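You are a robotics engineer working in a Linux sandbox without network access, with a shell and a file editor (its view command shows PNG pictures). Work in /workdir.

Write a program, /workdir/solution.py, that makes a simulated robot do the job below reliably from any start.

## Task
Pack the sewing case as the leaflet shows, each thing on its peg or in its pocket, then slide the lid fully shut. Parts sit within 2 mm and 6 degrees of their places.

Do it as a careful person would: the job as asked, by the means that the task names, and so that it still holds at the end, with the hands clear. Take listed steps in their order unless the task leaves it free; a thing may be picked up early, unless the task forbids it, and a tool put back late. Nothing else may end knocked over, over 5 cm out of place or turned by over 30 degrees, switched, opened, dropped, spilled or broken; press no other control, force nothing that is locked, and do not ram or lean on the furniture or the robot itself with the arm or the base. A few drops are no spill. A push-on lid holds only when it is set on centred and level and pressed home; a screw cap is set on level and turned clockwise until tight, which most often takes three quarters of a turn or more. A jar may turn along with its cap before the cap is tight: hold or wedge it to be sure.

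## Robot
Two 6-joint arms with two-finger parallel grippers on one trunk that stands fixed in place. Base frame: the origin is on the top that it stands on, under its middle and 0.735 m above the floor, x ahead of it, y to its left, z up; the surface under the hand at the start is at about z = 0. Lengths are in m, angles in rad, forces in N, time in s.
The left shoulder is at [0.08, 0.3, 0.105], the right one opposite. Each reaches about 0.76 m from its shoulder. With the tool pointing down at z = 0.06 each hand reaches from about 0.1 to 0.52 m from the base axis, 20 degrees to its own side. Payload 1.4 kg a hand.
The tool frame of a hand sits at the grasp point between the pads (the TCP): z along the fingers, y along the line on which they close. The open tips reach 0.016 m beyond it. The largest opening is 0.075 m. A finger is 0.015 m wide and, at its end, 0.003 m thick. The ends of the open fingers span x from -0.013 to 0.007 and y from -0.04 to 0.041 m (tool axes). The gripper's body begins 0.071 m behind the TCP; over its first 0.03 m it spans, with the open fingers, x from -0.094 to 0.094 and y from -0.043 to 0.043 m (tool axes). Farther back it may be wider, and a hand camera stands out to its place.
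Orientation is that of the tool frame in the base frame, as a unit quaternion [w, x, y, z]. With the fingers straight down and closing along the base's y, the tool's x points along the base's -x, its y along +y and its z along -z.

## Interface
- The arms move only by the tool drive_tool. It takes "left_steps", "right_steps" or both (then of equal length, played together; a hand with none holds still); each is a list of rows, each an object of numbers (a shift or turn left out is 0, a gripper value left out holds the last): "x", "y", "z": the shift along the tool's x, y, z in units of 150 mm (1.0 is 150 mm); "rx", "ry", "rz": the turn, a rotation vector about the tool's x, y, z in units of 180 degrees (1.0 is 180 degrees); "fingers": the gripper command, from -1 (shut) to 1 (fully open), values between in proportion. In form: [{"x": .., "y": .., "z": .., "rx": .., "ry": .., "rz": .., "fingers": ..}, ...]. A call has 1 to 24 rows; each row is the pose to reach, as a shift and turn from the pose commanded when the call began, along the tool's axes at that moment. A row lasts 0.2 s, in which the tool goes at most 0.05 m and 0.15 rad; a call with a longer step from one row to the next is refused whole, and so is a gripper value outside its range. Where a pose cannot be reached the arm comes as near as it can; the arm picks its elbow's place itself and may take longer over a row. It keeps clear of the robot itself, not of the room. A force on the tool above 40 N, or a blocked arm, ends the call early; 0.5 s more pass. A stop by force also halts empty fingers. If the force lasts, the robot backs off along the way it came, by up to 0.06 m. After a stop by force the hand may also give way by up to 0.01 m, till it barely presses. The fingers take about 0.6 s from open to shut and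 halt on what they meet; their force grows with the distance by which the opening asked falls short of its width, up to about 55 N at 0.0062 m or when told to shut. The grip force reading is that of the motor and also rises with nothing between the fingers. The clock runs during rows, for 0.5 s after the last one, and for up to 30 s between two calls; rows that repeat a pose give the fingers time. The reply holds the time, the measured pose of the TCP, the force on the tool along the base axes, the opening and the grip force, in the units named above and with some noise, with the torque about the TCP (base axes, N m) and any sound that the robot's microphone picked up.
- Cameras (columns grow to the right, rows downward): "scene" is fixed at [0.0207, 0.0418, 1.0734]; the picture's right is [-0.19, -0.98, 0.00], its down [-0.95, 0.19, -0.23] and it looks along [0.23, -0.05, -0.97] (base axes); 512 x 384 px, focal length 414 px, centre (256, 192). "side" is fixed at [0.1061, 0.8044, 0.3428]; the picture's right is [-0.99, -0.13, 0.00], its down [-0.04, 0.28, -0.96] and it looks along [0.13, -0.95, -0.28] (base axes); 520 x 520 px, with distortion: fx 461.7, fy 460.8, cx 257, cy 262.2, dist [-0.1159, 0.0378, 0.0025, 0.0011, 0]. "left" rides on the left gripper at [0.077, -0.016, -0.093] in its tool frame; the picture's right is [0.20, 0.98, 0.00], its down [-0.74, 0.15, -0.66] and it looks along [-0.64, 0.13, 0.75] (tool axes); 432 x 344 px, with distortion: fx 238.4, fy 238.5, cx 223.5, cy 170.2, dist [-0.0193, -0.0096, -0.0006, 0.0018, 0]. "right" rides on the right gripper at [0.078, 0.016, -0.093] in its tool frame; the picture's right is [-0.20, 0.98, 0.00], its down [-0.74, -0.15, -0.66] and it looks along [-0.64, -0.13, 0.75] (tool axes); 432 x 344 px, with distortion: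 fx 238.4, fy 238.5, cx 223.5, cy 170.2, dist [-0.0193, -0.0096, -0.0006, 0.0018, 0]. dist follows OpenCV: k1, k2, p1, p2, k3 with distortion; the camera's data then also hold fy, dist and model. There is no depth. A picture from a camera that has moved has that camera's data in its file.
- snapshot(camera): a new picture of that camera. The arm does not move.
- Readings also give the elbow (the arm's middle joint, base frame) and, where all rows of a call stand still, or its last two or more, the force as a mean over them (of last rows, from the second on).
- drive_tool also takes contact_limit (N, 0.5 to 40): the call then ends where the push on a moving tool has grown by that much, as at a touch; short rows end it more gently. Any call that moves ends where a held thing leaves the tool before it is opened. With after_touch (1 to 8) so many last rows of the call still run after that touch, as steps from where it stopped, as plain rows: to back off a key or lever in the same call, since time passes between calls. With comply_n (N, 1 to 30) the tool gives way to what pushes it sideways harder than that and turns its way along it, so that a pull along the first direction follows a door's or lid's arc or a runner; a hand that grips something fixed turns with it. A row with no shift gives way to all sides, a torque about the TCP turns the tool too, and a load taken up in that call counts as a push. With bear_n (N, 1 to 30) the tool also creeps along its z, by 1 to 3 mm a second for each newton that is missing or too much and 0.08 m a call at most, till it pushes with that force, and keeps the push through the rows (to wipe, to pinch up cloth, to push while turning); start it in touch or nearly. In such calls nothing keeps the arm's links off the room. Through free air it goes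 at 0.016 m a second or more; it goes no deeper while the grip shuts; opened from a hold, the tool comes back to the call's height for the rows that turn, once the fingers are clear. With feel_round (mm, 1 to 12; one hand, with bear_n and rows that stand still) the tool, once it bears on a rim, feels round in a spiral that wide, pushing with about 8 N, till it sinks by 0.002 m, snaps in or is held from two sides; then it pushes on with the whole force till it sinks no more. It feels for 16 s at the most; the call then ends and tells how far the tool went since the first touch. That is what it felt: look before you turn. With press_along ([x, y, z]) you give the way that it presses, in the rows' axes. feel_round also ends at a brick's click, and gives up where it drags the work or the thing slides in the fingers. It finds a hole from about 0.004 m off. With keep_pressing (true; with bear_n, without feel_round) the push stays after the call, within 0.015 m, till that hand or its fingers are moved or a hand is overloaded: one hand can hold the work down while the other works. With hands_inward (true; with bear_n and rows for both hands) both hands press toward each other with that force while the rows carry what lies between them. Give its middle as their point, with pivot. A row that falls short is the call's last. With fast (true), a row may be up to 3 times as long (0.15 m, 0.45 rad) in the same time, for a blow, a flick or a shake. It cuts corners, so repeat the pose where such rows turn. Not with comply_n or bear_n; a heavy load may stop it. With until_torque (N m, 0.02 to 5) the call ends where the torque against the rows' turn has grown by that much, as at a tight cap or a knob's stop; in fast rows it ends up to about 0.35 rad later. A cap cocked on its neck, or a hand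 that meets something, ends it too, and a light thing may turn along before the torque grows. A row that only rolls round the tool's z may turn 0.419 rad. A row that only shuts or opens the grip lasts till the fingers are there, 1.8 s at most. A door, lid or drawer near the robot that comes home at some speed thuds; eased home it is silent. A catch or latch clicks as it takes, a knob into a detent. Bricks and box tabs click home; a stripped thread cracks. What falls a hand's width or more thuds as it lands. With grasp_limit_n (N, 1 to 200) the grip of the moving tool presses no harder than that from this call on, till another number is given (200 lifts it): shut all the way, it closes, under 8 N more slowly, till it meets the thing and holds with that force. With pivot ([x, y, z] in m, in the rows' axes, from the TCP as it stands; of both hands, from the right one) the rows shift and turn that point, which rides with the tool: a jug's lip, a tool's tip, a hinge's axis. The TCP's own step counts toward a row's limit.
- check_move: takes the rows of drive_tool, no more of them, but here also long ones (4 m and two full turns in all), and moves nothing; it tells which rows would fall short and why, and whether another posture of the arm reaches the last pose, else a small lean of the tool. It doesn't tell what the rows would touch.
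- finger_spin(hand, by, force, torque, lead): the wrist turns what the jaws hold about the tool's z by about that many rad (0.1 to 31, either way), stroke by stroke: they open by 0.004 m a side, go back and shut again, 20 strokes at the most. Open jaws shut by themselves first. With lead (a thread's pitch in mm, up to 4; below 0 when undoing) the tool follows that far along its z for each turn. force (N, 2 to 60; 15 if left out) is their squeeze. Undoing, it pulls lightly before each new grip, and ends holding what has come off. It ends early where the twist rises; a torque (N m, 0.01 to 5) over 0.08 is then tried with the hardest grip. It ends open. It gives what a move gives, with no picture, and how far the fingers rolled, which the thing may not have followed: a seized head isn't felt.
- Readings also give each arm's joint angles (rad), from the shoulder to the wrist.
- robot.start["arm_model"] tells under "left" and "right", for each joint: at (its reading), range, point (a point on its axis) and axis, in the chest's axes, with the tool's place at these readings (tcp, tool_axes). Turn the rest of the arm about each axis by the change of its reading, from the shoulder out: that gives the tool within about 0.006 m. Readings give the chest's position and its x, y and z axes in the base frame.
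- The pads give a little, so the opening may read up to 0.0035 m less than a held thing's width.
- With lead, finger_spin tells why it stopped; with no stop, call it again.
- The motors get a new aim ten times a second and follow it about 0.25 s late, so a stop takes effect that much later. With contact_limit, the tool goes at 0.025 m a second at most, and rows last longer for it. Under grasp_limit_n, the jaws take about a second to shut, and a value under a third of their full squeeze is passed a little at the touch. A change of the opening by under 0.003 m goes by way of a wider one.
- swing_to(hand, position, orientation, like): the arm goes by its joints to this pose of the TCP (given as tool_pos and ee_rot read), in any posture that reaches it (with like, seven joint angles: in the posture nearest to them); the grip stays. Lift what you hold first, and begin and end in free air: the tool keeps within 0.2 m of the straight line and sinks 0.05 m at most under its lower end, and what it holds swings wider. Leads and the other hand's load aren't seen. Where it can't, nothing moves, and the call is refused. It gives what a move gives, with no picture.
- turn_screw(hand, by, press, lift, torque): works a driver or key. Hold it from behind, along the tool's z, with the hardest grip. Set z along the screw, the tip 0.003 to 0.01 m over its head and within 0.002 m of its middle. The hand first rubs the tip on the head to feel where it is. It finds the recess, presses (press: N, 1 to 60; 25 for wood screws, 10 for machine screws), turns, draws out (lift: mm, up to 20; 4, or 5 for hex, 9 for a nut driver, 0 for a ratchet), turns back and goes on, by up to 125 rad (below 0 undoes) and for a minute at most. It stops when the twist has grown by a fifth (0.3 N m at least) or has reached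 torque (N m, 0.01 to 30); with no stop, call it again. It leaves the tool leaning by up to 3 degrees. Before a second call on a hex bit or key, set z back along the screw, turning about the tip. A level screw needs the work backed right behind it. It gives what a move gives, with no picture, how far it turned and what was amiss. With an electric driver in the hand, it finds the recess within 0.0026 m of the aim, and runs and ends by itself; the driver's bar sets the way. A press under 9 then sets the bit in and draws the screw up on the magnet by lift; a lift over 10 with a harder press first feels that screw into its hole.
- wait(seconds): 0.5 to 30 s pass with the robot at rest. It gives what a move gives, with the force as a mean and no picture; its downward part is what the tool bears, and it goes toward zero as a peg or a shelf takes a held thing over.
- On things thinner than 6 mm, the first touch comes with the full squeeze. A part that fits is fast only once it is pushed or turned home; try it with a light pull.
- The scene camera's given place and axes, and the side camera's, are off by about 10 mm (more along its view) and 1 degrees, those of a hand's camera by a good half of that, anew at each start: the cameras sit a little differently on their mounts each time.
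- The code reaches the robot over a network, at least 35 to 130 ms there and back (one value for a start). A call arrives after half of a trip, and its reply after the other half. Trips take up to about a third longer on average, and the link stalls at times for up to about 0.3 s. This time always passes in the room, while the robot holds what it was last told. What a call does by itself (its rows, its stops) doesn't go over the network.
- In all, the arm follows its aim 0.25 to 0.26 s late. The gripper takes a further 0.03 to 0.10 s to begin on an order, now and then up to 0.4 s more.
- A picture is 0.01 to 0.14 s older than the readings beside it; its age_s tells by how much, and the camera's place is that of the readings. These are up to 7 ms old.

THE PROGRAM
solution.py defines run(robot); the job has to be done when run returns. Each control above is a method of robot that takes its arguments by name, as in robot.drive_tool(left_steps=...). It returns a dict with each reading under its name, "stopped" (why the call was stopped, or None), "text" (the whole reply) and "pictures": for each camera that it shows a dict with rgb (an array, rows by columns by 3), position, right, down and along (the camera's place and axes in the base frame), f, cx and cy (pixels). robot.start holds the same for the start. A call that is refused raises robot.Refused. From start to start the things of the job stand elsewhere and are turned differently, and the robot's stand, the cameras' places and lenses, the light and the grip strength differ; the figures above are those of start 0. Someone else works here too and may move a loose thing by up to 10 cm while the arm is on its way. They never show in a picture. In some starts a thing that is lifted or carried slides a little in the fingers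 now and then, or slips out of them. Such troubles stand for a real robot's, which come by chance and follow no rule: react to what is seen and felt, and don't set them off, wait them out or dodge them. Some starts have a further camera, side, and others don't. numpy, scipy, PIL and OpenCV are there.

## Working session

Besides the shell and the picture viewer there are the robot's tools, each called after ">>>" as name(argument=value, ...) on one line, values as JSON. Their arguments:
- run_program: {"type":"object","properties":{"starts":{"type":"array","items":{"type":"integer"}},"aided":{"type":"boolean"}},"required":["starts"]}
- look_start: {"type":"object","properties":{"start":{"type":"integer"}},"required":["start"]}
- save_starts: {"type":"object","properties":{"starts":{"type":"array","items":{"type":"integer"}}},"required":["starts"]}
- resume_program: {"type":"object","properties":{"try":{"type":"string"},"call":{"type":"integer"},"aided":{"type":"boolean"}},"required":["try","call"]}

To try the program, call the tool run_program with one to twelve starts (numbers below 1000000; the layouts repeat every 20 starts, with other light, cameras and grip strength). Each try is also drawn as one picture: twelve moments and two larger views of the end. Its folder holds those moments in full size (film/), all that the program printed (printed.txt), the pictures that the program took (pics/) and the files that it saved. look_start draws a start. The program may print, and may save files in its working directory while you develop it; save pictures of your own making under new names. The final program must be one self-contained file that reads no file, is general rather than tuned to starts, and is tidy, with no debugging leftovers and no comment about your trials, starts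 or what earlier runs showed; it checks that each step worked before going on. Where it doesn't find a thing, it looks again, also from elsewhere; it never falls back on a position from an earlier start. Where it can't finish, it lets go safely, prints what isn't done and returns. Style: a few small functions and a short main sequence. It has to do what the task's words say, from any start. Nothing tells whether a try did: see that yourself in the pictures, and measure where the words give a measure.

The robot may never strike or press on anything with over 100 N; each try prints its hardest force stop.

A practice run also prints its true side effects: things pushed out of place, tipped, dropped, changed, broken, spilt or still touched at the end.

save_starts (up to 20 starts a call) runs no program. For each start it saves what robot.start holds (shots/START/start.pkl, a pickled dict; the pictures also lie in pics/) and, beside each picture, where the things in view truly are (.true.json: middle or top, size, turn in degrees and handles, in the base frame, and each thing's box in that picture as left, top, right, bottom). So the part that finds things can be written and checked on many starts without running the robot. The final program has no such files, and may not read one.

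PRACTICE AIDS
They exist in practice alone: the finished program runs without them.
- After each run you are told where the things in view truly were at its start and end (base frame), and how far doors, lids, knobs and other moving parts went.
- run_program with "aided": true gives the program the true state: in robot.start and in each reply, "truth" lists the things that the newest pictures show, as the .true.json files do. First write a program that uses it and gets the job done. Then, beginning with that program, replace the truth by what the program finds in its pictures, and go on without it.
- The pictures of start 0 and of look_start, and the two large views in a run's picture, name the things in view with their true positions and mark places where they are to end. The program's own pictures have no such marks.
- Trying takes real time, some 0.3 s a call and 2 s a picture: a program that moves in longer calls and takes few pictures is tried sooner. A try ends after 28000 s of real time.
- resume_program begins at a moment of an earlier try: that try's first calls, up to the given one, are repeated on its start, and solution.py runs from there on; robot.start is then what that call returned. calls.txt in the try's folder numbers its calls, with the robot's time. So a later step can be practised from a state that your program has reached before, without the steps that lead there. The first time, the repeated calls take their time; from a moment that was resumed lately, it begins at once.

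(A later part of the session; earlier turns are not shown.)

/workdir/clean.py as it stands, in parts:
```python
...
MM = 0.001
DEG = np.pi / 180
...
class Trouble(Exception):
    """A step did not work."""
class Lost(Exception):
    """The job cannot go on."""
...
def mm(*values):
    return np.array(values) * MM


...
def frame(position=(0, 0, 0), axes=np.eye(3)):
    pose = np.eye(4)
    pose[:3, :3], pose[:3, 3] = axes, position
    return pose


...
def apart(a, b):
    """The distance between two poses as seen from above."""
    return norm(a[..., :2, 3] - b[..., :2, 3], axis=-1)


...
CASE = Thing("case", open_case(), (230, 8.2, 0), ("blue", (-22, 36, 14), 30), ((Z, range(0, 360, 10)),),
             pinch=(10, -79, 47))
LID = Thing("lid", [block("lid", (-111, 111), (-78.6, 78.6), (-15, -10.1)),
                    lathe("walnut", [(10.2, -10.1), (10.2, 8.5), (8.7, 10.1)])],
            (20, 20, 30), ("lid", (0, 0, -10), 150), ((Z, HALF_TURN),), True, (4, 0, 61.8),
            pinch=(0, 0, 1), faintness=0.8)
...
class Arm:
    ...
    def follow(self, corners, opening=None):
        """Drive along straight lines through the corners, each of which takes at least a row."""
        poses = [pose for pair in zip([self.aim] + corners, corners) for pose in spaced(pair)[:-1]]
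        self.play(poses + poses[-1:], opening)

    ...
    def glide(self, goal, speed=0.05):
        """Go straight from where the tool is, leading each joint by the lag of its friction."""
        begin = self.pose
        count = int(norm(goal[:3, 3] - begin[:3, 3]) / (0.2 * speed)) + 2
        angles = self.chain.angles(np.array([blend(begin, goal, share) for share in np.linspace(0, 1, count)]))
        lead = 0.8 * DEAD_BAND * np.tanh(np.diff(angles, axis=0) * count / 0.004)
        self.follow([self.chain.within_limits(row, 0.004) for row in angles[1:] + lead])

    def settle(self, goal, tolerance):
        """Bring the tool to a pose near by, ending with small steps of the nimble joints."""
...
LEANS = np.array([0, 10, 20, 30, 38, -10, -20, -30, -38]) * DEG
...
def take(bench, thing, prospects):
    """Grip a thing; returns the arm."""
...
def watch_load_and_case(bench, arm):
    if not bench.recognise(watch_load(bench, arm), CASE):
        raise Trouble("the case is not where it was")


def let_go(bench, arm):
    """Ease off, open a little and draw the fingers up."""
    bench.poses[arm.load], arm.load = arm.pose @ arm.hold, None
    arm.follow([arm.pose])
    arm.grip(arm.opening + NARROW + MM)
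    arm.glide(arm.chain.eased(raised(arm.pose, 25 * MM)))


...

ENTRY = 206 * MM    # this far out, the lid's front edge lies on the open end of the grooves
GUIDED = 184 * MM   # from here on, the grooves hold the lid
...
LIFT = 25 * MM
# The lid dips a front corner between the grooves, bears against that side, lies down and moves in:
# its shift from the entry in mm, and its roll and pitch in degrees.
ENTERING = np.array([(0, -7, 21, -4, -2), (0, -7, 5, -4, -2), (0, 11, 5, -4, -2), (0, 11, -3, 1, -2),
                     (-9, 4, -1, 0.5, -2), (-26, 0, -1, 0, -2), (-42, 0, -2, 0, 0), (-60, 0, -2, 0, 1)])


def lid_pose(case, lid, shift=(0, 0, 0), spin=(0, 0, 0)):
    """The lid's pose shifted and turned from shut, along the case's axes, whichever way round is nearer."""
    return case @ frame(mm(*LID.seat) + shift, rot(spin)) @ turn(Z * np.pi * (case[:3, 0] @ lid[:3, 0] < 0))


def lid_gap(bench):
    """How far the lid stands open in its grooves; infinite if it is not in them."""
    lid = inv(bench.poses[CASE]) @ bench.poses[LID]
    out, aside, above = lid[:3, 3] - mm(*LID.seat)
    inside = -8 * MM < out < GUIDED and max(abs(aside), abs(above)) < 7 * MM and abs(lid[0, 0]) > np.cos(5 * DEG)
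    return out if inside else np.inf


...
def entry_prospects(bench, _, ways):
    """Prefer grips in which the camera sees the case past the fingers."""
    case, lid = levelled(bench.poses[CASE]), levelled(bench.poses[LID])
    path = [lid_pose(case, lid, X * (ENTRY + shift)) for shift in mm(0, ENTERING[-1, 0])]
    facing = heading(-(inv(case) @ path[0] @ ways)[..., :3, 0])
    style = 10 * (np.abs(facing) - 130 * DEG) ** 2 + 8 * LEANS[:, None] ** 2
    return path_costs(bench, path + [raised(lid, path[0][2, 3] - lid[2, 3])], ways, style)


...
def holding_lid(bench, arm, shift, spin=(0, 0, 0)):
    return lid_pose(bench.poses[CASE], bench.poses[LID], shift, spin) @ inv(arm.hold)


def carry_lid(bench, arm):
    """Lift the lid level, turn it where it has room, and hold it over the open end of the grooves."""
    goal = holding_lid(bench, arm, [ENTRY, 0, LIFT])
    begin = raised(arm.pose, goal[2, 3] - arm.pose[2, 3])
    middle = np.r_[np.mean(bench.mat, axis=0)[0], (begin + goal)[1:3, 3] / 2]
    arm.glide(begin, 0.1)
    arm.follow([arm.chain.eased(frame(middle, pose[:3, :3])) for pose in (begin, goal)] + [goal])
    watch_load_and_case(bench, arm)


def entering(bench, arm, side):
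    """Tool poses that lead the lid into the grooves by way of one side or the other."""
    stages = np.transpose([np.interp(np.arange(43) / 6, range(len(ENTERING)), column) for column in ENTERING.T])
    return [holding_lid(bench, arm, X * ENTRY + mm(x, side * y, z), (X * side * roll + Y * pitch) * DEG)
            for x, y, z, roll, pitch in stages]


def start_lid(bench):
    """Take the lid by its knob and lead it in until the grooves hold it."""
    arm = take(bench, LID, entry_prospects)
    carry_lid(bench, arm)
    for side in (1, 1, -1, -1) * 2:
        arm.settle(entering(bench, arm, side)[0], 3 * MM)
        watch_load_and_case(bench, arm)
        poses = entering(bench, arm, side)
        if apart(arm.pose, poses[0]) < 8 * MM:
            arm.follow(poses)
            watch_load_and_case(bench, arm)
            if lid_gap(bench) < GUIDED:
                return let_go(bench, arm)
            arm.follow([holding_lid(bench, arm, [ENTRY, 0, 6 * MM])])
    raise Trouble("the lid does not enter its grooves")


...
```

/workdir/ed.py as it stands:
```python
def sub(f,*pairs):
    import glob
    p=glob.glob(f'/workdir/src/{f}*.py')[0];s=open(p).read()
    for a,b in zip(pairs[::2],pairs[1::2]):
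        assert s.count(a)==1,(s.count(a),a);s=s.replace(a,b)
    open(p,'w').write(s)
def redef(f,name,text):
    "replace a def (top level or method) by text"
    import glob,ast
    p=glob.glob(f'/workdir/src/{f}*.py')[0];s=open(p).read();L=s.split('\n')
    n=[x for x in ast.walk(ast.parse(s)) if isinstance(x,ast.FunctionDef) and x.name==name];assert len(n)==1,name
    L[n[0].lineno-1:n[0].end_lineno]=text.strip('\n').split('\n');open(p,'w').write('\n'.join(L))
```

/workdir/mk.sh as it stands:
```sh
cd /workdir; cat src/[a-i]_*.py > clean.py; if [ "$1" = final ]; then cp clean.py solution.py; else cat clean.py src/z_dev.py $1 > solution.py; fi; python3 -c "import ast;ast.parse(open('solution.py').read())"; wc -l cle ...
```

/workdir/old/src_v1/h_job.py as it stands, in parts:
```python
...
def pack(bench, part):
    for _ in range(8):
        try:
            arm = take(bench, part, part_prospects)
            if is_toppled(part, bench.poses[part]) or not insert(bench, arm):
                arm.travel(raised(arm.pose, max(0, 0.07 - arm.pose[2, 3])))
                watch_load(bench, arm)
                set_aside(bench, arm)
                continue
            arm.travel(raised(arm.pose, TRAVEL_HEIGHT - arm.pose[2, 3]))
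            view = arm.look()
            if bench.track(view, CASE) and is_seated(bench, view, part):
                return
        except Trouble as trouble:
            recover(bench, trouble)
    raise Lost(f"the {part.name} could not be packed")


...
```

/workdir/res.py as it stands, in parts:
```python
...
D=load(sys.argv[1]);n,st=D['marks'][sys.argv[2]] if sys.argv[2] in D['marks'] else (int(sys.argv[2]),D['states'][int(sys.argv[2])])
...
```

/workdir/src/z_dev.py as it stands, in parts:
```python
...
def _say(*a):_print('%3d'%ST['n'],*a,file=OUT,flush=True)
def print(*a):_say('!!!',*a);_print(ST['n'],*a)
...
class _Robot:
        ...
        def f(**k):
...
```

>>> resume_program(try="013_start20", call=262, aided=true)

```text
start 20: the program ran to its end; ended at 510 s after 51 calls; force stops 0; side effects: sc lid is still touched; picture: runs/015_start20/film.png
truly, at the start (base frame, m): wooden sewing case middle [0.385, -0.033, 0.035], turned -90.0 degrees; red cotton reel middle [0.38, 0.231, 0.021], turned 157.0 degrees; blue cotton reel middle [0.502, -0.174, 0.021], turned 155.0 degrees; china thimble middle [0.407, 0.167, 0.018], turned 82.0 degrees; tomato pincushion middle [0.185, 0.162, 0.021], turned 155.0 degrees; round pocket tape middle [0.177, -0.328, 0.014], turned 10.0 degrees; beeswax block middle [0.391, 0.307, 0.017], turned -52.0 degrees; green needle case middle [0.25, -0.023, 0.014], turned 177.0 degrees; sliding lid middle [0.328, -0.399, 0.019], turned 91.0 degrees; sewing case project board middle [0.355, -0.063, 0.003], turned -90.0 degrees; sewing case leaflet middle [0.643, -0.121, 0.133], turned -90.0 degrees
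truly, at the end (base frame, m): wooden sewing case middle [0.385, -0.032, 0.035], turned -90.0 degrees; red cotton reel middle [0.421, 0.04, 0.035], turned 71.0 degrees; blue cotton reel middle [0.421, -0.01, 0.035], turned 169.0 degrees; china thimble middle [0.425, -0.051, 0.032], turned 50.0 degrees; tomato pincushion middle [0.408, -0.093, 0.029], turned 174.0 degrees; round pocket tape middle [0.357, 0.032, 0.023], turned 14.0 degrees; beeswax block middle [0.379, -0.032, 0.026], turned -89.0 degrees; green needle case middle [0.34, -0.069, 0.022], turned -159.0 degrees; sliding lid middle [0.385, -0.233, 0.073], turned 90.0 degrees; sewing case project board middle [0.355, -0.062, 0.003], turned -90.0 degrees; sewing case leaflet middle [0.643, -0.121, 0.133], turned -90.0 degrees; folded pink t-shirt middle [0.247, 0.745, 0.031], turned -89.0 degrees; folded pink t-shirt middle [0.25, 0.749, 0.01], turned -91.0 degrees
51 n run
    try:_run(_Robot(robot))
        ~~~~^^^^^^^^^^^^^^^
  File "solution.py", line 1494, in run
    persist(bench, shut, LID)
    ~~~~~~~^^^^^^^^^^^^^^^^^^
  File "solution.py", line 1592, in persist
    def persist(b,s,t):t in b.packed or _persist(b,s,t)
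                                        ~~~~~~~~^^^^^^^
  File "solution.py", line 1539, in g
    r=f(*a,**k)
  File "solution.py", line 1479, in persist
    if step(bench, thing):
       ~~~~^^^^^^^^^^^^^^
  File "solution.py", line 1539, in g
    r=f(*a,**k)
  File "solution.py", line 1450, in shut
    start_lid(bench)
    ~~~~~~~~~^^^^^^^
  File "solution.py", line 1604, in start_lid
    raise SystemError('done')
SystemError: done
```

```bash
cd /workdir && grep -E "LID|miss|held" runs/015_start20/trace.txt | cut -c1-110
```

```text
 15   held 0.58 [-0.6 -0.1  9.9] axis [-11.3   0. ]
 15    LID [212.3   1.7  23.8] [-1.1  1.3  0.4] gap inf
 18   held 0.60 [-0.6 -0.3  9.9] axis [-11.3  -0.1]
 18    LID [206.6  -8.4  19. ] [-4.3 -2.2 -0.1] gap inf
 19     miss [0.3 0.3 2.6] [ 0.2  0.1 -0.1] F [0.7, -0.3, 2.4]
 20   held 0.61 [-0.5 -0.4  9.8] axis [-11.3  -0.1]
 20    LID [205.9  -6.8   7.8] [-4.  -2.  -0.2] gap inf
 21     miss [-0.6 -7.2  1.4] [-0.9 -0.1  0.3] F [-4.9, -1.0, -1.3]
 22   held 0.59 [ 0.1 -0.1  9.3] axis [-9.7 -0.1]
 22    LID [205.1   2.7   7.3] [-3.8 -1.1  0.8] gap inf
 23     miss [-0.4 -6.9  1.8] [-2.2  0.3  0.4] F [2.9, 0.5, 3.6]
 24   held 0.57 [ 0.2 -0.   9.3] axis [-6.7 -0.3]
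 24    LID [206.6   3.   -0.6] [1.9 1.8 1.9] gap inf
 25     miss [ 7.2 -0.6  1.7] [-0.8 -0.3  0.3] F [1.8, -2.4, 3.8]
 26   held 0.56 [-0.   0.   9.3] axis [-6.7 -0.7]
 26    LID [205.3   2.6   1.1] [2.5 1.2 1.9] gap inf
 27     miss [15.3  2.9  4.2] [ 0.6 -1.5 -0. ] F [2.3, -5.3, 3.0]
 28   held 0.58 [-0.7 -0.1  9.9] axis [-6.  -1.5]
 28    LID [196.2   3.    2.8] [3.5 0.8 2.2] gap inf
 29     miss [26.7 -1.5  5.9] [ 0.  -3.9 -2.2] F [-1.1, -7.7, 3.1]
 30   held 0.59 [ 0.2 -0.1  9.1] axis [-5.8 -1.3]
 30    LID [193.3  -2.2   3.9] [ 3.3  0.2 -0.5] gap inf
 31     miss [42.1 -2.8  9.9] [ 0.1 -7.  -2.7] F [-1.1, -11.2, 3.9]
 32   held 0.56 [-0.7 -0.2  9.8] axis [-5.6 -1.8]
 32    LID [191.9  -1.9   7.4] [ 3.  -1.7 -0.7] gap inf
 36   held 0.53 [-0.3 -0.1  9.5] axis [-5.6 -1.2]
 36    LID [203.    4.7  20. ] [ 3.9 -1.7 -0. ] gap inf
 37     miss [-2.3 -1.5  3.6] [-0.   0.4 -0.2] F [1.0, -0.4, 2.7]
 38   held 0.60 [ 0.3 -0.   9.1] axis [-5.6 -1. ]
 38    LID [202.8   6.    7.4] [ 4.1 -1.6  0.1] gap inf
 39     miss [-3.4 11.9  5. ] [ 2.3  1.1 -0.4] F [4.5, -1.1, 4.2]
 40   held 0.59 [ 0.3 -0.   9.2] axis [-5.5 -1. ]
 40    LID [203.1   2.8   8.6] [ 6.6 -0.5 -0.6] gap inf
 41     miss [-2.5  9.6  8.2] [ 3.5  1.  -0.8] F [-1.3, -0.2, 1.6]
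 42   held 0.61 [ 0.2 -0.   9.1] axis [-5.6 -1.1]
 42    LID [203.6   0.8   4.6] [ 2.9 -0.7 -1. ] gap inf
 43     miss [2.6 3.6 5. ] [ 1.4  0.6 -0.4] F [-3.9, -2.6, 0.3]
 44   held 0.58 [-0.5 -0.1  9.5] axis [-4.4 -1.1]
 44    LID [200.3   1.1   2.3] [ 1.9 -0.3 -0.3] gap inf
 45     miss [11.9  0.2  7.6] [ 0.4 -1.   0.2] F [-1.6, -4.6, 1.7]
 46   held 0.59 [ 0.2 -0.   9.1] axis [-3.6 -1.4]
 46    LID [194.8   0.6   5.9] [ 1.8 -1.7  0.9] gap inf
 47     miss [25.1 -1.6  9.8] [ 0.2 -3.6 -1. ] F [-1.6, -8.2, 2.2]
 48   held 0.58 [ 0.2 -0.   9.1] axis [-3.4 -1.5]
 48    LID [193.7  -0.8   7.4] [ 1.5 -2.3 -0. ] gap inf
 49     miss [40.3 -2.8 13. ] [-0.2 -6.5 -1.9] F [-0.3, -10.3, 4.4]
 50   held 0.59 [ 0.2 -0.   9.1] axis [-2.9 -1.8]
 50    LID [192.2  -1.9   8.6] [ 1.4 -3.5 -0.8] gap inf
    persist(bench, shut, LID)
```

```bash
cd /workdir && cat > t.py <<'E'
from ed import *
sub('i_','''# The lid dips a front corner between the grooves, bears against that side, lies down and moves in:
# its shift from the entry in mm, and its roll and pitch in degrees.
ENTERING = np.array([(0, -7, 21, -4, -2), (0, -7, 5, -4, -2), (0, 11, 5, -4, -2), (0, 11, -3, 1, -2),
                     (-9, 4, -1, 0.5, -2), (-26, 0, -1, 0, -2), (-42, 0, -2, 0, 0), (-60, 0, -2, 0, 1)])''',
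'''# The lid dips its far edge between the grooves, bears against that side, is pressed flat and moves in:
# its shift from the entry in mm; then in degrees its roll, its pitch, and a swivel that the pads give way to.
ENTERING = np.array([(0, -7, 21, -4, 1, 0), (0, -7, -2, -4, 1, 0), (0, 10, -2, -4, 1, 0), (0, 9, -3, 0, -2.5, 5),
                     (-9, 1, -2, 0, -2.5, 6), (-26, 0, -2, 0, -2, 8), (-42, 0, -2, 0, 0, 8), (-60, 0, -2, 0, 1, 8)])''')
redef('i_','entering','''
def entering(bench, arm):
    """Tool poses that lead the held lid into the grooves."""
    behind, hinge = (inv(bench.poses[CASE]) @ holding_lid(bench, arm, X * ENTRY))[:3, :2].T
    side = -np.sign(behind[1])
    stages = np.transpose([np.interp(np.arange(43) / 6, range(len(ENTERING)), column) for column in ENTERING.T])
    return [holding_lid(bench, arm, X * ENTRY + mm(x, side * y, z), (X * side * roll + Y * pitch + hinge * swivel) * DEG)
            for x, y, z, roll, pitch, swivel in stages]
''')
sub('i_','''    for side in (1, 1, -1, -1) * 2:
        arm.settle(entering(bench, arm, side)[0], 3 * MM)
        watch_load_and_case(bench, arm)
        poses = entering(bench, arm, side)''','''    for _ in range(8):
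        arm.settle(entering(bench, arm)[0], 3 * MM)
        watch_load_and_case(bench, arm)
        poses = entering(bench, arm)''',
'''    inside = -8 * MM < out < GUIDED and max(abs(aside), abs(above)) < 7 * MM and abs(lid[0, 0]) > np.cos(5 * DEG)
    return out if inside else np.inf''','''    flat = abs(lid[0, 0]) > np.cos(5 * DEG) and abs(lid[2, 1]) < 2.5 * DEG
    return out if flat and -8 * MM < out < GUIDED and max(abs(aside), abs(above)) < 9 * MM else np.inf''')
E
python3 t.py; cat > x1.py <<'E'
def start_lid(bench):
    arm = take(bench, LID, entry_prospects)
    carry_lid(bench, arm)
    arm.settle(entering(bench, arm)[0], 3 * MM)
    watch_load_and_case(bench, arm)
    poses = entering(bench, arm)
    for k in range(7):
        arm.follow(poses[6*k:6*k+7]);watch_load_and_case(bench, arm)
    for e in ((0,0,0),(0,3,3),(0,-3,-3),(5,-3,3),(-5,3,-3)):
        _say('   LID ---',e)
        arm.follow([holding_lid(bench, arm, [ENTRY, 0, 6 * MM])])
        arm.settle(entering(bench, arm)[0], 3 * MM)
        watch_load_and_case(bench, arm)
        arm.follow([frame(bench.poses[CASE][:3,:3]@mm(*e))@p for p in entering(bench, arm)]);watch_load_and_case(bench, arm)
    raise Lost('done')
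def empty_hands(b):raise Trouble('')
E
python3 res.py 013_start20 lid x1.py
```

```text
1504 clean.py
call 262
```

>>> resume_program(try="013_start20", call=262, aided=true)

```text
start 20: the program ran to its end; ended at 495 s after 50 calls; force stops 0; side effects: sc lid is still touched; picture: runs/016_start20/film.png
truly, at the start (base frame, m): wooden sewing case middle [0.385, -0.033, 0.035], turned -90.0 degrees; red cotton reel middle [0.38, 0.231, 0.021], turned 157.0 degrees; blue cotton reel middle [0.502, -0.174, 0.021], turned 155.0 degrees; china thimble middle [0.407, 0.167, 0.018], turned 82.0 degrees; tomato pincushion middle [0.185, 0.162, 0.021], turned 155.0 degrees; round pocket tape middle [0.177, -0.328, 0.014], turned 10.0 degrees; beeswax block middle [0.391, 0.307, 0.017], turned -52.0 degrees; green needle case middle [0.25, -0.023, 0.014], turned 177.0 degrees; sliding lid middle [0.328, -0.399, 0.019], turned 91.0 degrees; sewing case project board middle [0.355, -0.063, 0.003], turned -90.0 degrees; sewing case leaflet middle [0.643, -0.121, 0.133], turned -90.0 degrees
truly, at the end (base frame, m): wooden sewing case middle [0.385, -0.032, 0.035], turned -90.0 degrees; red cotton reel middle [0.421, 0.04, 0.035], turned 71.0 degrees; blue cotton reel middle [0.421, -0.01, 0.035], turned 169.0 degrees; china thimble middle [0.425, -0.052, 0.032], turned 50.0 degrees; tomato pincushion middle [0.407, -0.094, 0.029], turned 174.0 degrees; round pocket tape middle [0.357, 0.031, 0.023], turned 14.0 degrees; beeswax block middle [0.379, -0.032, 0.026], turned -89.0 degrees; green needle case middle [0.34, -0.069, 0.022], turned -160.0 degrees; sliding lid middle [0.395, -0.23, 0.086], turned 91.0 degrees; sewing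 case project board middle [0.355, -0.063, 0.003], turned -90.0 degrees; sewing case leaflet middle [0.643, -0.121, 0.133], turned -90.0 degrees; folded pink t-shirt middle [0.247, 0.745, 0.031], turned -89.0 degrees; folded pink t-shirt middle [0.25, 0.749, 0.01], turned -91.0 degrees
50 Trying again: the right arm stopped: out of reach
50 Trying again: 
50 Trying again: 
50 Trying again: 
50 Trying again: 
50 Trying again: 
50 Trying again: 
50 Trying again: 
50 Trying again: 
50 Trying again: 
50 Stopped because the lid would not go into its place. Not in place: lid.
50 The hands could not be cleared:
```

```bash
cd /workdir && grep -E "LID|miss|held" runs/016_start20/trace.txt | cut -c1-110
```

```text
 14   held 0.57 [-1.9 -0.4  8.2] axis [-10.8   0.3]
 14    LID [212.3   0.   27. ] [-1.2  0.6  0.6] gap inf
 16   held 0.55 [-2.  -0.4  8. ] axis [-10.9   0.4]
 16    LID [208.2  -8.4  20.4] [-4.7  0.5 -0.4] gap inf
 17     miss [2.  1.2 4.2] [ 0.5 -0.3 -0.2] F [0.7, 0.5, 0.8]
 18   held 0.60 [-1.3 -0.2  7.6] axis [-10.2   0.2]
 18    LID [208.8  -6.2   1.7] [-3.1  1.5 -0.2] gap inf
 19     miss [ 1.2 -7.6  0.7] [-0.6 -0.3  0. ] F [-4.2, 0.2, -1.4]
 20   held 0.60 [-1.4 -0.2  7.6] axis [-7.6  0.1]
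 20    LID [206.9   1.6  -2.2] [-2.5  3.4  0.5] gap inf
 21     miss [ 1.7 -5.2  2.2] [-0.5  1.4 -0.2] F [-1.9, -1.7, 0.2]
 22   held 0.62 [-2.3 -0.2  8.4] axis [-3.9 -0.6]
 22    LID [206.6   3.2  -3.7] [-0.4  1.7  1.6] gap inf
 23     miss [5.8 2.9 4.2] [0.7 0.5 0.3] F [2.6, -2.1, 2.5]
 24   held 0.61 [-1.5 -0.1  7.9] axis [-3.7 -0.9]
 24    LID [201.9   3.8  -0.9] [0.2 0.4 2.2] gap inf
 25     miss [11.4  3.6  7.4] [ 1.5 -0.7 -0.2] F [-0.4, -4.6, 1.9]
 26   held 0.57 [-2.2 -0.2  8.5] axis [-2.5 -1.3]
 26    LID [191.    4.3   1.1] [ 0.1 -0.9  2.4] gap inf
 27     miss [22.1  3.1  8.2] [ 1.2 -3.2 -0.2] F [-1.2, -6.9, 3.1]
 28   held 0.59 [-1.4 -0.1  7.9] axis [-2.5 -1.3]
 28    LID [187.7   3.1   3.9] [ 0.1 -1.9  2.1] gap inf
 29     miss [31.7  2.5  8.6] [ 0.8 -4.7 -0.8] F [-0.6, -9.5, 2.0]
 30   held 0.59 [-1.4 -0.1  7.9] axis [-2.  -1.5]
 30    LID [179.8   2.3   4.8] [ 0.  -2.2  1.6] gap 179.8
 30    LID --- (0, 0, 0)
 34   held 0.60 [-1.3 -0.1  7.8] axis [-1.5 -1.1]
 34    LID [202.1  -6.7  18.4] [-3.5  1.5  0.5] gap inf
 36     miss [48.9  6.8 17.8] [ 1.3 -8.3  0.1] F [0.3, -12.1, 3.8]
 37   held 0.62 [-1.4 -0.1  8.1] axis [ 6.2 -2.1]
 37    LID [202.9   5.6  10.6] [ 0.7 -6.2  4.4] gap inf
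 37    LID --- (0, 3, 3)
 48   held 0.63 [-1.4 -0.   8.1] axis [ 7.1 -1. ]
 48    LID [195.2   7.4  20.6] [1.1 1.2 1.2] gap inf
```

```bash
cd /workdir && cat > t.py <<'E'
from ed import *
import re
p='src/'+[f for f in __import__('os').listdir('src') if f.startswith('i_')][0];s=open(p).read()
a=s.index('# The lid dips');b=s.index('\n\n\ndef lid_pose')
s=s[:a]+'''# The lid hovers, dips its far edge between the grooves, bears against that side and is pressed flat:
# its shift sideways and upward in mm, and its roll and pitch in degrees.
LAYING = [(-7, 20, -4, 1), (-7, 3, -4, 1), (6, 3, -4, 1), (5, -1, -1, -2.5)]'''+s[b:]
open(p,'w').write(s)
redef('i_','holding_lid','''
def holding_lid(bench, arm, out, aside, up, roll=0, pitch=0):
    """The tool pose that holds the lid so; sideways and roll count toward the side away from the camera."""
    case, lid = bench.poses[CASE], bench.poses[LID]
    far = -np.sign((inv(case) @ lid_pose(case, lid) @ inv(arm.hold))[1, 0])
    return lid_pose(case, lid, [out, *mm(far * aside, up)], (X * far * roll + Y * pitch) * DEG) @ inv(arm.hold)
''')
redef('i_','entering','''
def feed_lid(bench, arm):
    """Move the lid in by steps, set straight at each; returns whether the grooves then hold it."""
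    last = np.inf
    while True:
        watch_load_and_case(bench, arm)
        lid = inv(bench.poses[CASE]) @ bench.poses[LID]
        out = lid[0, 3] - LID.seat[0] * MM
        if out < GUIDED - 12 * MM or out > last - 3 * MM or abs(lid[2, 1]) > 1.5 * DEG:
            return lid_gap(bench) < GUIDED
        arm.glide(holding_lid(bench, arm, out - 20 * MM, 0, -2, -0.5, 0), 0.02)
        last = out
''')
redef('i_','start_lid','''
def start_lid(bench):
    """Take the lid by its knob and lead it in until the grooves hold it."""
    arm = take(bench, LID, entry_prospects)
    carry_lid(bench, arm)
    for _ in range(6):
        arm.settle(holding_lid(bench, arm, ENTRY, *LAYING[0]), 3 * MM)
        watch_load_and_case(bench, arm)
        if apart(arm.pose, holding_lid(bench, arm, ENTRY, *LAYING[0])) < 8 * MM:
            for stage in LAYING[1:]:
                arm.glide(holding_lid(bench, arm, ENTRY, *stage), 0.012)
            if feed_lid(bench, arm):
                return let_go(bench, arm)
            arm.glide(holding_lid(bench, arm, ENTRY, 0, 3))
    raise Trouble("the lid does not enter its grooves")
''')
sub('i_','holding_lid(bench, arm, [ENTRY, 0, LIFT])','holding_lid(bench, arm, ENTRY, 0, LIFT / MM)',
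'style = 10 * (np.abs(facing) - 130 * DEG) ** 2 + 8 * LEANS[:, None] ** 2','style = 10 * (np.abs(facing) - 130 * DEG) ** 2 + 12 * (LEANS[:, None] - 20 * DEG) ** 2')
E
python3 t.py; cat > x1.py <<'E'
def start_lid(bench):
    arm = take(bench, LID, entry_prospects)
    carry_lid(bench, arm)
    for e in ((0,0,0),(0,0,0),(0,2,2),(0,-2,-2),(4,-2,2),(-4,2,-2)):
        _say('   LID ---',e)
        arm.settle(holding_lid(bench, arm, ENTRY, *LAYING[0]), 3 * MM)
        watch_load_and_case(bench, arm)
        for stage in LAYING[1:]:
            arm.glide(frame(bench.poses[CASE][:3,:3]@mm(*e))@holding_lid(bench, arm, ENTRY, *stage), 0.012)
        _say('   LID fed',feed_lid(bench,arm))
        arm.glide(holding_lid(bench, arm, ENTRY+.008, 0, 0))
    raise Lost('done')
def empty_hands(b):raise Lost('')
E
python3 res.py 013_start20 lid x1.py
```

```text
1509 clean.py
call 262
```

>>> resume_program(try="013_start20", call=262, aided=true)

```text
start 20: the program ran to its end; ended at 413 s after 3 calls; force stops 0; side effects: none; picture: runs/017_start20/film.png
truly, at the start (base frame, m): wooden sewing case middle [0.385, -0.033, 0.035], turned -90.0 degrees; red cotton reel middle [0.38, 0.231, 0.021], turned 157.0 degrees; blue cotton reel middle [0.502, -0.174, 0.021], turned 155.0 degrees; china thimble middle [0.407, 0.167, 0.018], turned 82.0 degrees; tomato pincushion middle [0.185, 0.162, 0.021], turned 155.0 degrees; round pocket tape middle [0.177, -0.328, 0.014], turned 10.0 degrees; beeswax block middle [0.391, 0.307, 0.017], turned -52.0 degrees; green needle case middle [0.25, -0.023, 0.014], turned 177.0 degrees; sliding lid middle [0.328, -0.399, 0.019], turned 91.0 degrees; sewing case project board middle [0.355, -0.063, 0.003],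 turned -90.0 degrees; sewing case leaflet middle [0.643, -0.121, 0.133], turned -90.0 degrees
truly, at the end (base frame, m): wooden sewing case middle [0.385, -0.033, 0.035], turned -90.0 degrees; red cotton reel middle [0.421, 0.04, 0.035], turned 71.0 degrees; blue cotton reel middle [0.421, -0.01, 0.035], turned 169.0 degrees; china thimble middle [0.426, -0.052, 0.032], turned 50.0 degrees; tomato pincushion middle [0.408, -0.094, 0.029], turned 174.0 degrees; round pocket tape middle [0.358, 0.031, 0.023], turned 14.0 degrees; beeswax block middle [0.379, -0.032, 0.026], turned -89.0 degrees; green needle case middle [0.34, -0.069, 0.022], turned 0.0 degrees; sliding lid middle [0.328, -0.399, 0.019], turned 91.0 degrees; sewing case project board middle [0.355, -0.063, 0.003], turned -90.0 degrees; sewing case leaflet middle [0.643, -0.121, 0.133], turned -90.0 degrees; folded pink t-shirt middle [0.247, 0.745, 0.031], turned -89.0 degrees; folded pink t-shirt middle [0.25, 0.749, 0.01], turned -91.0 degrees
3 ~~~^^^^^^^^^^^^^^^^^^^^^^^^^
  File "solution.py", line 1138, in reach_for
    arm, tool, opening = choose_grip(bench, thing, prospects)
                         ~~~~~~~~~~~^^^^^^^^^^^^^^^^^^^^^^^^^
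  File "solution.py", line 1546, in g
    r=f(*a,**k)
  File "solution.py", line 1118, in choose_grip
    later, options = prospects(bench, thing, grips(thing, pose)), []
                     ~~~~~~~~~^^^^^^^^^^^^^^^^^^^^^^^^^^^^^^^^^^
  File "solution.py", line 1372, in entry_prospects
    path = [lid_pose(case, lid, X * (ENTRY + shift)) for shift in mm(0, ENTERING[-1, 0])]
                                                                        ^^^^^^^^
NameError: name 'ENTERING' is not defined
```

```bash
cd /workdir && grep -E "LID|held" runs/017_start20/trace.txt | awk '/held/{h=$0;sub(/.*axis/,"",h);next}{print $0,h}' | cut -c1-110
```

```text
(no output)
```

```bash
cd /workdir && cat > lint.py <<'E'
import ast,builtins,sys,re
s=open('clean.py').read();t=ast.parse(s);D=set(dir(builtins));U=set()
for n in ast.walk(t):
    if isinstance(n,(ast.FunctionDef,ast.ClassDef)):D.add(n.name)
    elif isinstance(n,ast.arg):D.add(n.arg)
    elif isinstance(n,ast.alias):D.add(n.asname or n.name)
    elif isinstance(n,ast.ExceptHandler):D.add(n.name)
    elif isinstance(n,ast.Name):(U if isinstance(n.ctx,ast.Load) else D).add(n.id)
import symtable
top=symtable.symtable(s,'c','exec');G={x.get_name() for x in top.get_symbols() if x.is_assigned() or x.is_imported()}|set(dir(builtins))
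def walk(tb):
    for x in tb.get_symbols():
        if x.is_global() and x.get_name() not in G:print('UNDEFINED',x.get_name(),'in',tb.get_name())
    for c in tb.get_children():walk(c)
walk(top)
once=[d for d in D-set(dir(builtins)) if d and len(re.findall(r'\b%s\b'%d,s))==1 and d!='run']
if once:print('unused',once)
for i,l in enumerate(s.split('\n')):
    if len(l)>120:print('long',i+1,l[:50].strip())
E
sed -i 's/wc -l clean.py/wc -l clean.py; python3 lint.py/' mk.sh; python3 - <<'E'
from ed import *
sub('i_','path = [lid_pose(case, lid, X * (ENTRY + shift)) for shift in mm(0, ENTERING[-1, 0])]','path = [lid_pose(case, lid, X * out) for out in (ENTRY, GUIDED - 30 * MM)]')
E
python3 res.py 013_start20 lid x1.py
```

```text
1509 clean.py
long 170 solids += [lathe(colour, [(17.25, 13.8), (
call 262
```

>>> resume_program(try="013_start20", call=262, aided=true)

```text
start 20: the program ran to its end; ended at 541 s after 76 calls; force stops 0; side effects: sc lid is still touched; picture: runs/018_start20/film.png
truly, at the start (base frame, m): wooden sewing case middle [0.385, -0.033, 0.035], turned -90.0 degrees; red cotton reel middle [0.38, 0.231, 0.021], turned 157.0 degrees; blue cotton reel middle [0.502, -0.174, 0.021], turned 155.0 degrees; china thimble middle [0.407, 0.167, 0.018], turned 82.0 degrees; tomato pincushion middle [0.185, 0.162, 0.021], turned 155.0 degrees; round pocket tape middle [0.177, -0.328, 0.014], turned 10.0 degrees; beeswax block middle [0.391, 0.307, 0.017], turned -52.0 degrees; green needle case middle [0.25, -0.023, 0.014], turned 177.0 degrees; sliding lid middle [0.328, -0.399, 0.019], turned 91.0 degrees; sewing case project board middle [0.355, -0.063, 0.003], turned -90.0 degrees; sewing case leaflet middle [0.643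, -0.121, 0.133], turned -90.0 degrees
truly, at the end (base frame, m): wooden sewing case middle [0.385, -0.032, 0.035], turned -90.0 degrees; red cotton reel middle [0.421, 0.04, 0.035], turned 71.0 degrees; blue cotton reel middle [0.421, -0.01, 0.035], turned 169.0 degrees; china thimble middle [0.425, -0.052, 0.032], turned 50.0 degrees; tomato pincushion middle [0.408, -0.094, 0.029], turned 174.0 degrees; round pocket tape middle [0.358, 0.031, 0.023], turned 14.0 degrees; beeswax block middle [0.379, -0.032, 0.026], turned -89.0 degrees; green needle case middle [0.34, -0.069, 0.022], turned 176.0 degrees; sliding lid middle [0.387, -0.242, 0.067], turned 90.0 degrees; sewing case project board middle [0.355, -0.063, 0.003], turned -90.0 degrees; sewing case leaflet middle [0.643, -0.121, 0.133], turned -90.0 degrees; folded pink t-shirt middle [0.247, 0.745, 0.031], turned -89.0 degrees; folded pink t-shirt middle [0.25, 0.749, 0.01], turned -91.0 degrees
76 Stopped because done. Not in place: lid.
76 Traceback (most recent call last):
  File "solution.py", line 1581, in run
    try:_run(_Robot(robot))
        ~~~~^^^^^^^^^^^^^^^
  File "solution.py", line 1506, in run
    empty_hands(bench)
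    ~~~~~~~~~~~^^^^^^^
  File "solution.py", line 1613, in empty_hands
    def empty_hands(b):raise Lost('')
                       ^^^^^^^^^^^^^^
<run_path>.Lost
```

```bash
cd /workdir && grep -E "LID|held" runs/018_start20/trace.txt | awk '/held/{h=$0;sub(/.*axis/,"",h);next}{print $0,h}' | cut -c1-110
```

```text
 14    LID [215.5  -0.5  27.5] [-1.6  0.7  0.6] gap inf  [-20.9   0. ]
 14    LID --- (0, 0, 0)  [-20.9   0. ]
 17    LID [208.4  -8.2  18.7] [-4.8  0.5  0.4] gap inf  [-21.1  -0.1]
 21    LID [202.1   0.6  -3. ] [1.4 2.1 0.2] gap inf  [-16.6  -0.2]
 23    LID [185.6   0.9  -0.1] [0.2 0.5 0.6] gap inf  [-15.5  -0.5]
 25    LID [168.2   0.2   0.1] [0.1 0.3 0.2] gap 168.2  [-14.6  -0.7]
 25    LID fed True  [-14.6  -0.7]
 26    LID --- (0, 0, 0)  [-14.6  -0.7]
 29    LID [206.2  -6.3  18.1] [-4.2  1.3  0.1] gap inf  [-14.6  -0.7]
 33    LID [203.8   1.1   3.7] [0.8 1.5 1.5] gap inf  [-11.4  -0.9]
 35    LID [191.7  -1.6   2.8] [-0.1  1.2  1.6] gap inf  [-9.6 -2. ]
 37    LID [189.5   0.9   7.8] [1.5 0.6 3.9] gap inf  [-5.8 -3.5]
 37    LID fed False  [-5.8 -3.5]
 38    LID --- (0, 2, 2)  [-5.8 -3.5]
 40    LID [202.9  -9.2  18. ] [-3.2 -0.6  0. ] gap inf  [-6.  -1.3]
 44    LID [206.    4.4  -0.2] [ 0.7 -0.   2.4] gap inf  [-3.1 -0.8]
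 46    LID [186.   -1.2  -0.2] [-0.2  0.2 -0.4] gap inf  [-2.4 -0.8]
 48    LID [170.3  -0.8   0.3] [-0.1  0.1 -0. ] gap 170.3  [-2.  -1.2]
 48    LID fed True  [-2.  -1.2]
 49    LID --- (0, -2, -2)  [-2.  -1.2]
 52    LID [205.9  -6.5  16.7] [-3.9  1.   0. ] gap inf  [-2. -1.]
 56    LID [206.   -2.7   2.7] [0.1 0.9 0.3] gap inf  [ 0.1 -1.9]
 58    LID [193.7  -3.8   2.4] [-1.9  0.2  0.6] gap inf  [ 0. -2.]
 58    LID fed False  [ 0. -2.]
 59    LID --- (4, -2, 2)  [ 0. -2.]
 62    LID [204.8  -5.8  18.6] [-3.4  0.2 -0.1] gap inf  [-0.1 -1.3]
 66    LID [209.    0.6   1. ] [ 1.7 -1.   1. ] gap inf  [ 2.3 -0.9]
 66    LID fed False  [ 2.3 -0.9]
 67    LID --- (-4, 2, -2)  [ 2.3 -0.9]
 71    LID [203.9  -2.6  15.4] [-3.8  1.6  0. ] gap inf  [ 2.6 -0.8]
 75    LID [205.8   0.1  -0.2] [1.9 0.4 1. ] gap inf  [ 6.9 -0.5]
 75    LID fed False  [ 6.9 -0.5]
```

```bash
cd /workdir && python3 - <<'E'
from ed import *
sub('i_','ENTRY = 206 * MM','ENTRY = 211 * MM','dips its far edge','dips its near edge',
'LAYING = [(-7, 20, -4, 1), (-7, 3, -4, 1), (6, 3, -4, 1), (5, -1, -1, -2.5)]','LAYING = [(7, 20, 4, 1.5), (7, 0, 4, 1.5), (-8, 0, 4, 1.5), (-6, -1, -0.5, -1.3)]',
'0, -2, -0.5, 0), 0.02)','0, -2, -0.3, 0), 0.02)')
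E
python3 res.py 013_start20 lid x1.py
```

```text
1509 clean.py
long 170 solids += [lathe(colour, [(17.25, 13.8), (
call 262
```

>>> resume_program(try="013_start20", call=262, aided=true)

```text
start 20: the program ran to its end; ended at 569 s after 86 calls; force stops 0; side effects: sc lid is still touched; picture: runs/019_start20/film.png
truly, at the start (base frame, m): wooden sewing case middle [0.385, -0.033, 0.035], turned -90.0 degrees; red cotton reel middle [0.38, 0.231, 0.021], turned 157.0 degrees; blue cotton reel middle [0.502, -0.174, 0.021], turned 155.0 degrees; china thimble middle [0.407, 0.167, 0.018], turned 82.0 degrees; tomato pincushion middle [0.185, 0.162, 0.021], turned 155.0 degrees; round pocket tape middle [0.177, -0.328, 0.014], turned 10.0 degrees; beeswax block middle [0.391, 0.307, 0.017], turned -52.0 degrees; green needle case middle [0.25, -0.023, 0.014], turned 177.0 degrees; sliding lid middle [0.328, -0.399, 0.019], turned 91.0 degrees; sewing case project board middle [0.355, -0.063, 0.003], turned -90.0 degrees; sewing case leaflet middle [0.643, -0.121, 0.133], turned -90.0 degrees
truly, at the end (base frame, m): wooden sewing case middle [0.385, -0.032, 0.035], turned -90.0 degrees; red cotton reel middle [0.421, 0.04, 0.035], turned 71.0 degrees; blue cotton reel middle [0.421, -0.01, 0.035], turned 169.0 degrees; china thimble middle [0.425, -0.052, 0.032], turned 50.0 degrees; tomato pincushion middle [0.407, -0.094, 0.029], turned 173.0 degrees; round pocket tape middle [0.357, 0.031, 0.023], turned 14.0 degrees; beeswax block middle [0.379, -0.032, 0.026], turned -89.0 degrees; green needle case middle [0.34, -0.069, 0.022], turned 172.0 degrees; sliding lid middle [0.389, -0.247, 0.067], turned 91.0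 degrees; sewing case project board middle [0.355, -0.063, 0.003], turned -90.0 degrees; sewing case leaflet middle [0.643, -0.121, 0.133], turned -90.0 degrees; folded pink t-shirt middle [0.247, 0.745, 0.031], turned -89.0 degrees; folded pink t-shirt middle [0.25, 0.749, 0.01], turned -91.0 degrees
86 Stopped because done. Not in place: lid.
86 Traceback (most recent call last):
  File "solution.py", line 1581, in run
    try:_run(_Robot(robot))
        ~~~~^^^^^^^^^^^^^^^
  File "solution.py", line 1506, in run
    empty_hands(bench)
    ~~~~~~~~~~~^^^^^^^
  File "solution.py", line 1613, in empty_hands
    def empty_hands(b):raise Lost('')
                       ^^^^^^^^^^^^^^
<run_path>.Lost
```

```bash
cd /workdir && cat > lidlog.sh <<'E'
grep -E "LID|held" $(ls -d runs/* | tail -1)/trace.txt | awk '/held/{h=$0;sub(/.*axis/,"",h);next}{print $0,h}' | cut -c1-110
E
sh lidlog.sh
```

```text
 14    LID [220.3  -0.8  27.8] [-1.7  0.8  0.8] gap inf  [-21.   0.]
 14    LID --- (0, 0, 0)  [-21.   0.]
 16    LID [210.9   4.8  18. ] [ 3.3  1.3 -0.6] gap inf  [-20.9   0.1]
 20    LID [210.7  -1.5  -0.5] [ 0.9  0.4 -0.6] gap inf  [-20.5  -0.7]
 22    LID [195.3   0.5  -1.4] [0.5 0.6 0.4] gap inf  [-19.5  -0.9]
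 24    LID [180.8  -0.1  -0.5] [0.6 0.4 0.2] gap 180.8  [-18.3  -1.2]
 26    LID [165.8   0.7  -0.2] [0.6 0.5 0.5] gap 165.8  [-17.1  -1.3]
 26    LID fed True  [-17.1  -1.3]
 27    LID --- (0, 0, 0)  [-17.1  -1.3]
 29    LID [212.4   7.6  18.5] [ 4.1  1.6 -0. ] gap inf  [-16.9  -1. ]
 33    LID [211.2  -0.9   0.1] [ 0.6 -0.3 -0.8] gap inf  [-17.  -1.]
 35    LID [196.8   0.4  -0.6] [0.2 0.2 0.2] gap inf  [-16.1  -1.2]
 37    LID [187.    0.2   1. ] [ 0.4 -0.4  0.3] gap inf  [-14.8  -1.7]
 39    LID [172.4  -0.4   1. ] [ 0.3 -0.1  0.5] gap 172.4  [-14.1  -1.6]
 41    LID [162.9   0.5   0.6] [ 1.   0.2 -0. ] gap 162.9  [-12.5  -1.5]
 41    LID fed True  [-12.5  -1.5]
 42    LID --- (0, 2, 2)  [-12.5  -1.5]
 45    LID [209.6   6.8  18.3] [3.1 0.8 1.5] gap inf  [-13.2  -0.9]
 49    LID [212.   -0.5   0.8] [ 0.7 -0.6 -0.6] gap inf  [-13.2  -0.9]
 51    LID [195.2   0.6  -2.2] [-0.3  1.   0.1] gap inf  [-12.1  -1.1]
 53    LID [186.1   0.3   1.5] [-0.  -0.6  0. ] gap inf  [-11.7  -1.7]
 55    LID [170.9   0.8   1.2] [-0.  -0.2  0.4] gap 170.9  [-11.4  -1.9]
 55    LID fed True  [-11.4  -1.9]
 56    LID --- (0, -2, -2)  [-11.4  -1.9]
 59    LID [210.9   5.3  17.9] [3.7 1.1 0.5] gap inf  [-11.4  -1.3]
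 63    LID [210.3   2.5  -0.2] [2.3 1.3 0.1] gap inf  [-10.7  -1.9]
 63    LID fed False  [-10.7  -1.9]
 64    LID --- (4, -2, 2)  [-10.7  -1.9]
 67    LID [210.5   4.4  19.5] [4.7 1.1 0.5] gap inf  [-9.  -1.2]
 71    LID [214.2  -0.1   0.3] [ 1.5  0.1 -0.4] gap inf  [-9.1 -1.2]
 73    LID [197.8  -0.5  -1. ] [-0.2  0.3 -0.4] gap inf  [-8.1 -1.2]
 75    LID [183.7   0.4   1.2] [-0.3 -0.4  0.1] gap 183.7  [-7.9 -1.3]
 77    LID [169.   -0.4   2.2] [ 0.  -0.3  0.4] gap 169.0  [-7.6 -1.5]
 77    LID fed True  [-7.6 -1.5]
 78    LID --- (-4, 2, -2)  [-7.6 -1.5]
 81    LID [210.1   7.5  16.6] [ 4.   1.8 -0.5] gap inf  [-7.4 -1. ]
 85    LID [208.    4.3   0.8] [ 3.1  0.7 -0.3] gap inf  [-6.2 -1.2]
 85    LID fed False  [-6.2 -1.2]
```

```bash
cd /workdir && python3 - <<'E'
from ed import *
sub('i_','LAYING = [(7, 20, 4, 1.5), (7, 0, 4, 1.5), (-8, 0, 4, 1.5), (-6, -1, -0.5, -1.3)]','LAYING = [(14, 18, 4, 1.5), (-2, 1.5, 4, 1.5), (-11, 1.5, 4, 1.5), (-8, -1, -0.8, -1.3)]',
'abs(lid[2, 1]) > 1.5 * DEG:','abs(lid[2, 1]) > 2.5 * DEG:')
E
sed -i 's/for e in (.*/for e in ((0,0,0),(0,2,2.5),(0,-2,-2.5),(4,-2,2.5),(-4,2,-2.5),(0,0,0)):/; s/^def empty_hands.*/def empty_hands(b):raise Trouble("")/' x1.py; python3 res.py 013_start20 lid x1.py
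```

```text
1509 clean.py
long 170 solids += [lathe(colour, [(17.25, 13.8), (
call 262
```

>>> resume_program(try="013_start20", call=262, aided=true)

```text
start 20: the program ran to its end; ended at 597 s after 96 calls; force stops 0; side effects: sc lid is still touched; picture: runs/020_start20/film.png
truly, at the start (base frame, m): wooden sewing case middle [0.385, -0.033, 0.035], turned -90.0 degrees; red cotton reel middle [0.38, 0.231, 0.021], turned 157.0 degrees; blue cotton reel middle [0.502, -0.174, 0.021], turned 155.0 degrees; china thimble middle [0.407, 0.167, 0.018], turned 82.0 degrees; tomato pincushion middle [0.185, 0.162, 0.021], turned 155.0 degrees; round pocket tape middle [0.177, -0.328, 0.014], turned 10.0 degrees; beeswax block middle [0.391, 0.307, 0.017], turned -52.0 degrees; green needle case middle [0.25, -0.023, 0.014], turned 177.0 degrees; sliding lid middle [0.328, -0.399, 0.019], turned 91.0 degrees; sewing case project board middle [0.355, -0.063, 0.003], turned -90.0 degrees; sewing case leaflet middle [0.643, -0.121, 0.133], turned -90.0 degrees
truly, at the end (base frame, m): wooden sewing case middle [0.382, -0.039, 0.035], turned -88.0 degrees; red cotton reel middle [0.415, 0.034, 0.035], turned 73.0 degrees; blue cotton reel middle [0.417, -0.016, 0.035], turned 171.0 degrees; china thimble middle [0.423, -0.057, 0.032], turned 52.0 degrees; tomato pincushion middle [0.406, -0.1, 0.029], turned 175.0 degrees; round pocket tape middle [0.352, 0.023, 0.023], turned 16.0 degrees; beeswax block middle [0.376, -0.039, 0.026], turned -87.0 degrees; green needle case middle [0.338, -0.078, 0.022], turned 102.0 degrees; sliding lid middle [0.388, -0.24, 0.065], turned 91.0 degrees; sewing case project board middle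 [0.355, -0.063, 0.003], turned -90.0 degrees; sewing case leaflet middle [0.643, -0.121, 0.133], turned -90.0 degrees; folded pink t-shirt middle [0.247, 0.745, 0.031], turned -89.0 degrees; folded pink t-shirt middle [0.25, 0.749, 0.01], turned -91.0 degrees
96 Stopped because done. Not in place: lid.
96 The hands could not be cleared:
```

```bash
cd /workdir && sh lidlog.sh
```

```text
 14    LID [219.7  -1.6  26.1] [-1.6  0.8  0.8] gap inf  [-20.9   0.2]
 14    LID --- (0, 0, 0)  [-20.9   0.2]
 17    LID [209.7  13.5  16.7] [ 3.5  1.3 -0. ] gap inf  [-20.9   0.2]
 21    LID [211.7  -3.4   0. ] [ 0.5 -0.3 -1.7] gap inf  [-21.   -0.1]
 23    LID [194.4   0.4  -1.4] [0.4 0.9 0.3] gap inf  [-19.4  -0.5]
 25    LID [177.9  -0.9  -0.2] [ 0.9  0.5 -0.3] gap 177.9  [-18.   -0.6]
 27    LID [166.8   0.8   0.4] [0.1 0.3 1.3] gap 166.8  [-16.9  -0.8]
 27    LID fed True  [-16.9  -0.8]
 28    LID --- (0, 2, 2.5)  [-16.9  -0.8]
 31    LID [206.5  13.6  13.3] [3.4 1.6 0.1] gap inf  [-16.6  -0.6]
 35    LID [213.1  -1.7   0.4] [-0.  -0.8 -1.1] gap inf  [-16.6  -0.6]
 37    LID [195.4  -0.   -1.4] [0.  0.5 0.1] gap inf  [-15.7  -1. ]
 39    LID [188.1  -0.    0.9] [ 0.6 -0.2  0. ] gap inf  [-14.5  -1.6]
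 41    LID [173.1   0.6   0.8] [ 0.2 -0.4  0.4] gap 173.1  [-14.   -1.6]
 43    LID [161.3  -0.5   1.2] [0.2 0.1 0.4] gap 161.3  [-13.5  -1.5]
 43    LID fed True  [-13.5  -1.5]
 44    LID --- (0, -2, -2.5)  [-13.5  -1.5]
 47    LID [209.2  14.4  14.5] [3.8 1.  0.7] gap inf  [-13.5  -0.6]
 51    LID [208.9  -1.4  -0.6] [ 1.7  0.3 -1.3] gap inf  [-13.4  -0.6]
 53    LID [194.9   0.7  -1.2] [-0.1  0.4  0.2] gap inf  [-12.5  -1. ]
 55    LID [188.4   1.    1.9] [ 0.3 -0.7  0.4] gap inf  [-11.5  -1.6]
 57    LID [173.3   0.1   1.3] [ 0.1 -0.4  0.1] gap 173.3  [-11.4  -1.7]
 59    LID [157.1   1.    0.5] [ 0.2 -0.2  0.2] gap 157.1  [-11.1  -1.6]
 59    LID fed True  [-11.1  -1.6]
 60    LID --- (4, -2, 2.5)  [-11.1  -1.6]
 63    LID [211.6  13.4  16.6] [3.4 0.8 0.3] gap inf  [-11.5  -0.9]
 67    LID [213.7  -0.5   2. ] [ 2.1 -0.5 -0.6] gap inf  [-11.4  -0.7]
 69    LID [196.8  -0.1  -0.1] [-0.2 -0.  -0.3] gap inf  [-11.3  -0.9]
 71    LID [181.9   0.8   0.7] [0.1 0.  0.3] gap 181.9  [-11.1  -1.1]
 73    LID [169.9   0.8   1.7] [-0.3 -0.6  0.3] gap 169.9  [-11.   -1.6]
 73    LID fed True  [-11.   -1.6]
 74    LID --- (-4, 2, -2.5)  [-11.   -1.6]
 77    LID [210.8  11.7  16.6] [4.  0.6 0.3] gap inf  [-11.2  -1. ]
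 81    LID [209.2   3.6  -0.1] [ 2.7  1.1 -0.2] gap inf  [-9.7 -1.2]
 81    LID fed False  [-9.7 -1.2]
 82    LID --- (0, 0, 0)  [-9.7 -1.2]
 85    LID [210.2   9.9  15.1] [ 4.1  1.8 -0. ] gap inf  [-8.3 -0.9]
 89    LID [213.   -0.2   0.3] [ 0.9 -0.6 -0.5] gap inf  [-8.3 -0.9]
 91    LID [196.8  -1.3  -0.7] [ 0.   0.3 -0.1] gap inf  [-7.7 -1.1]
 93    LID [182.2  -0.4   0.3] [-0.3  0.2  0.3] gap 182.2  [-7.4 -1.5]
 95    LID [167.1  -0.5   1. ] [-0.3  0.2  0.3] gap 167.1  [-7.  -1.6]
 95    LID fed True  [-7.  -1.6]
```

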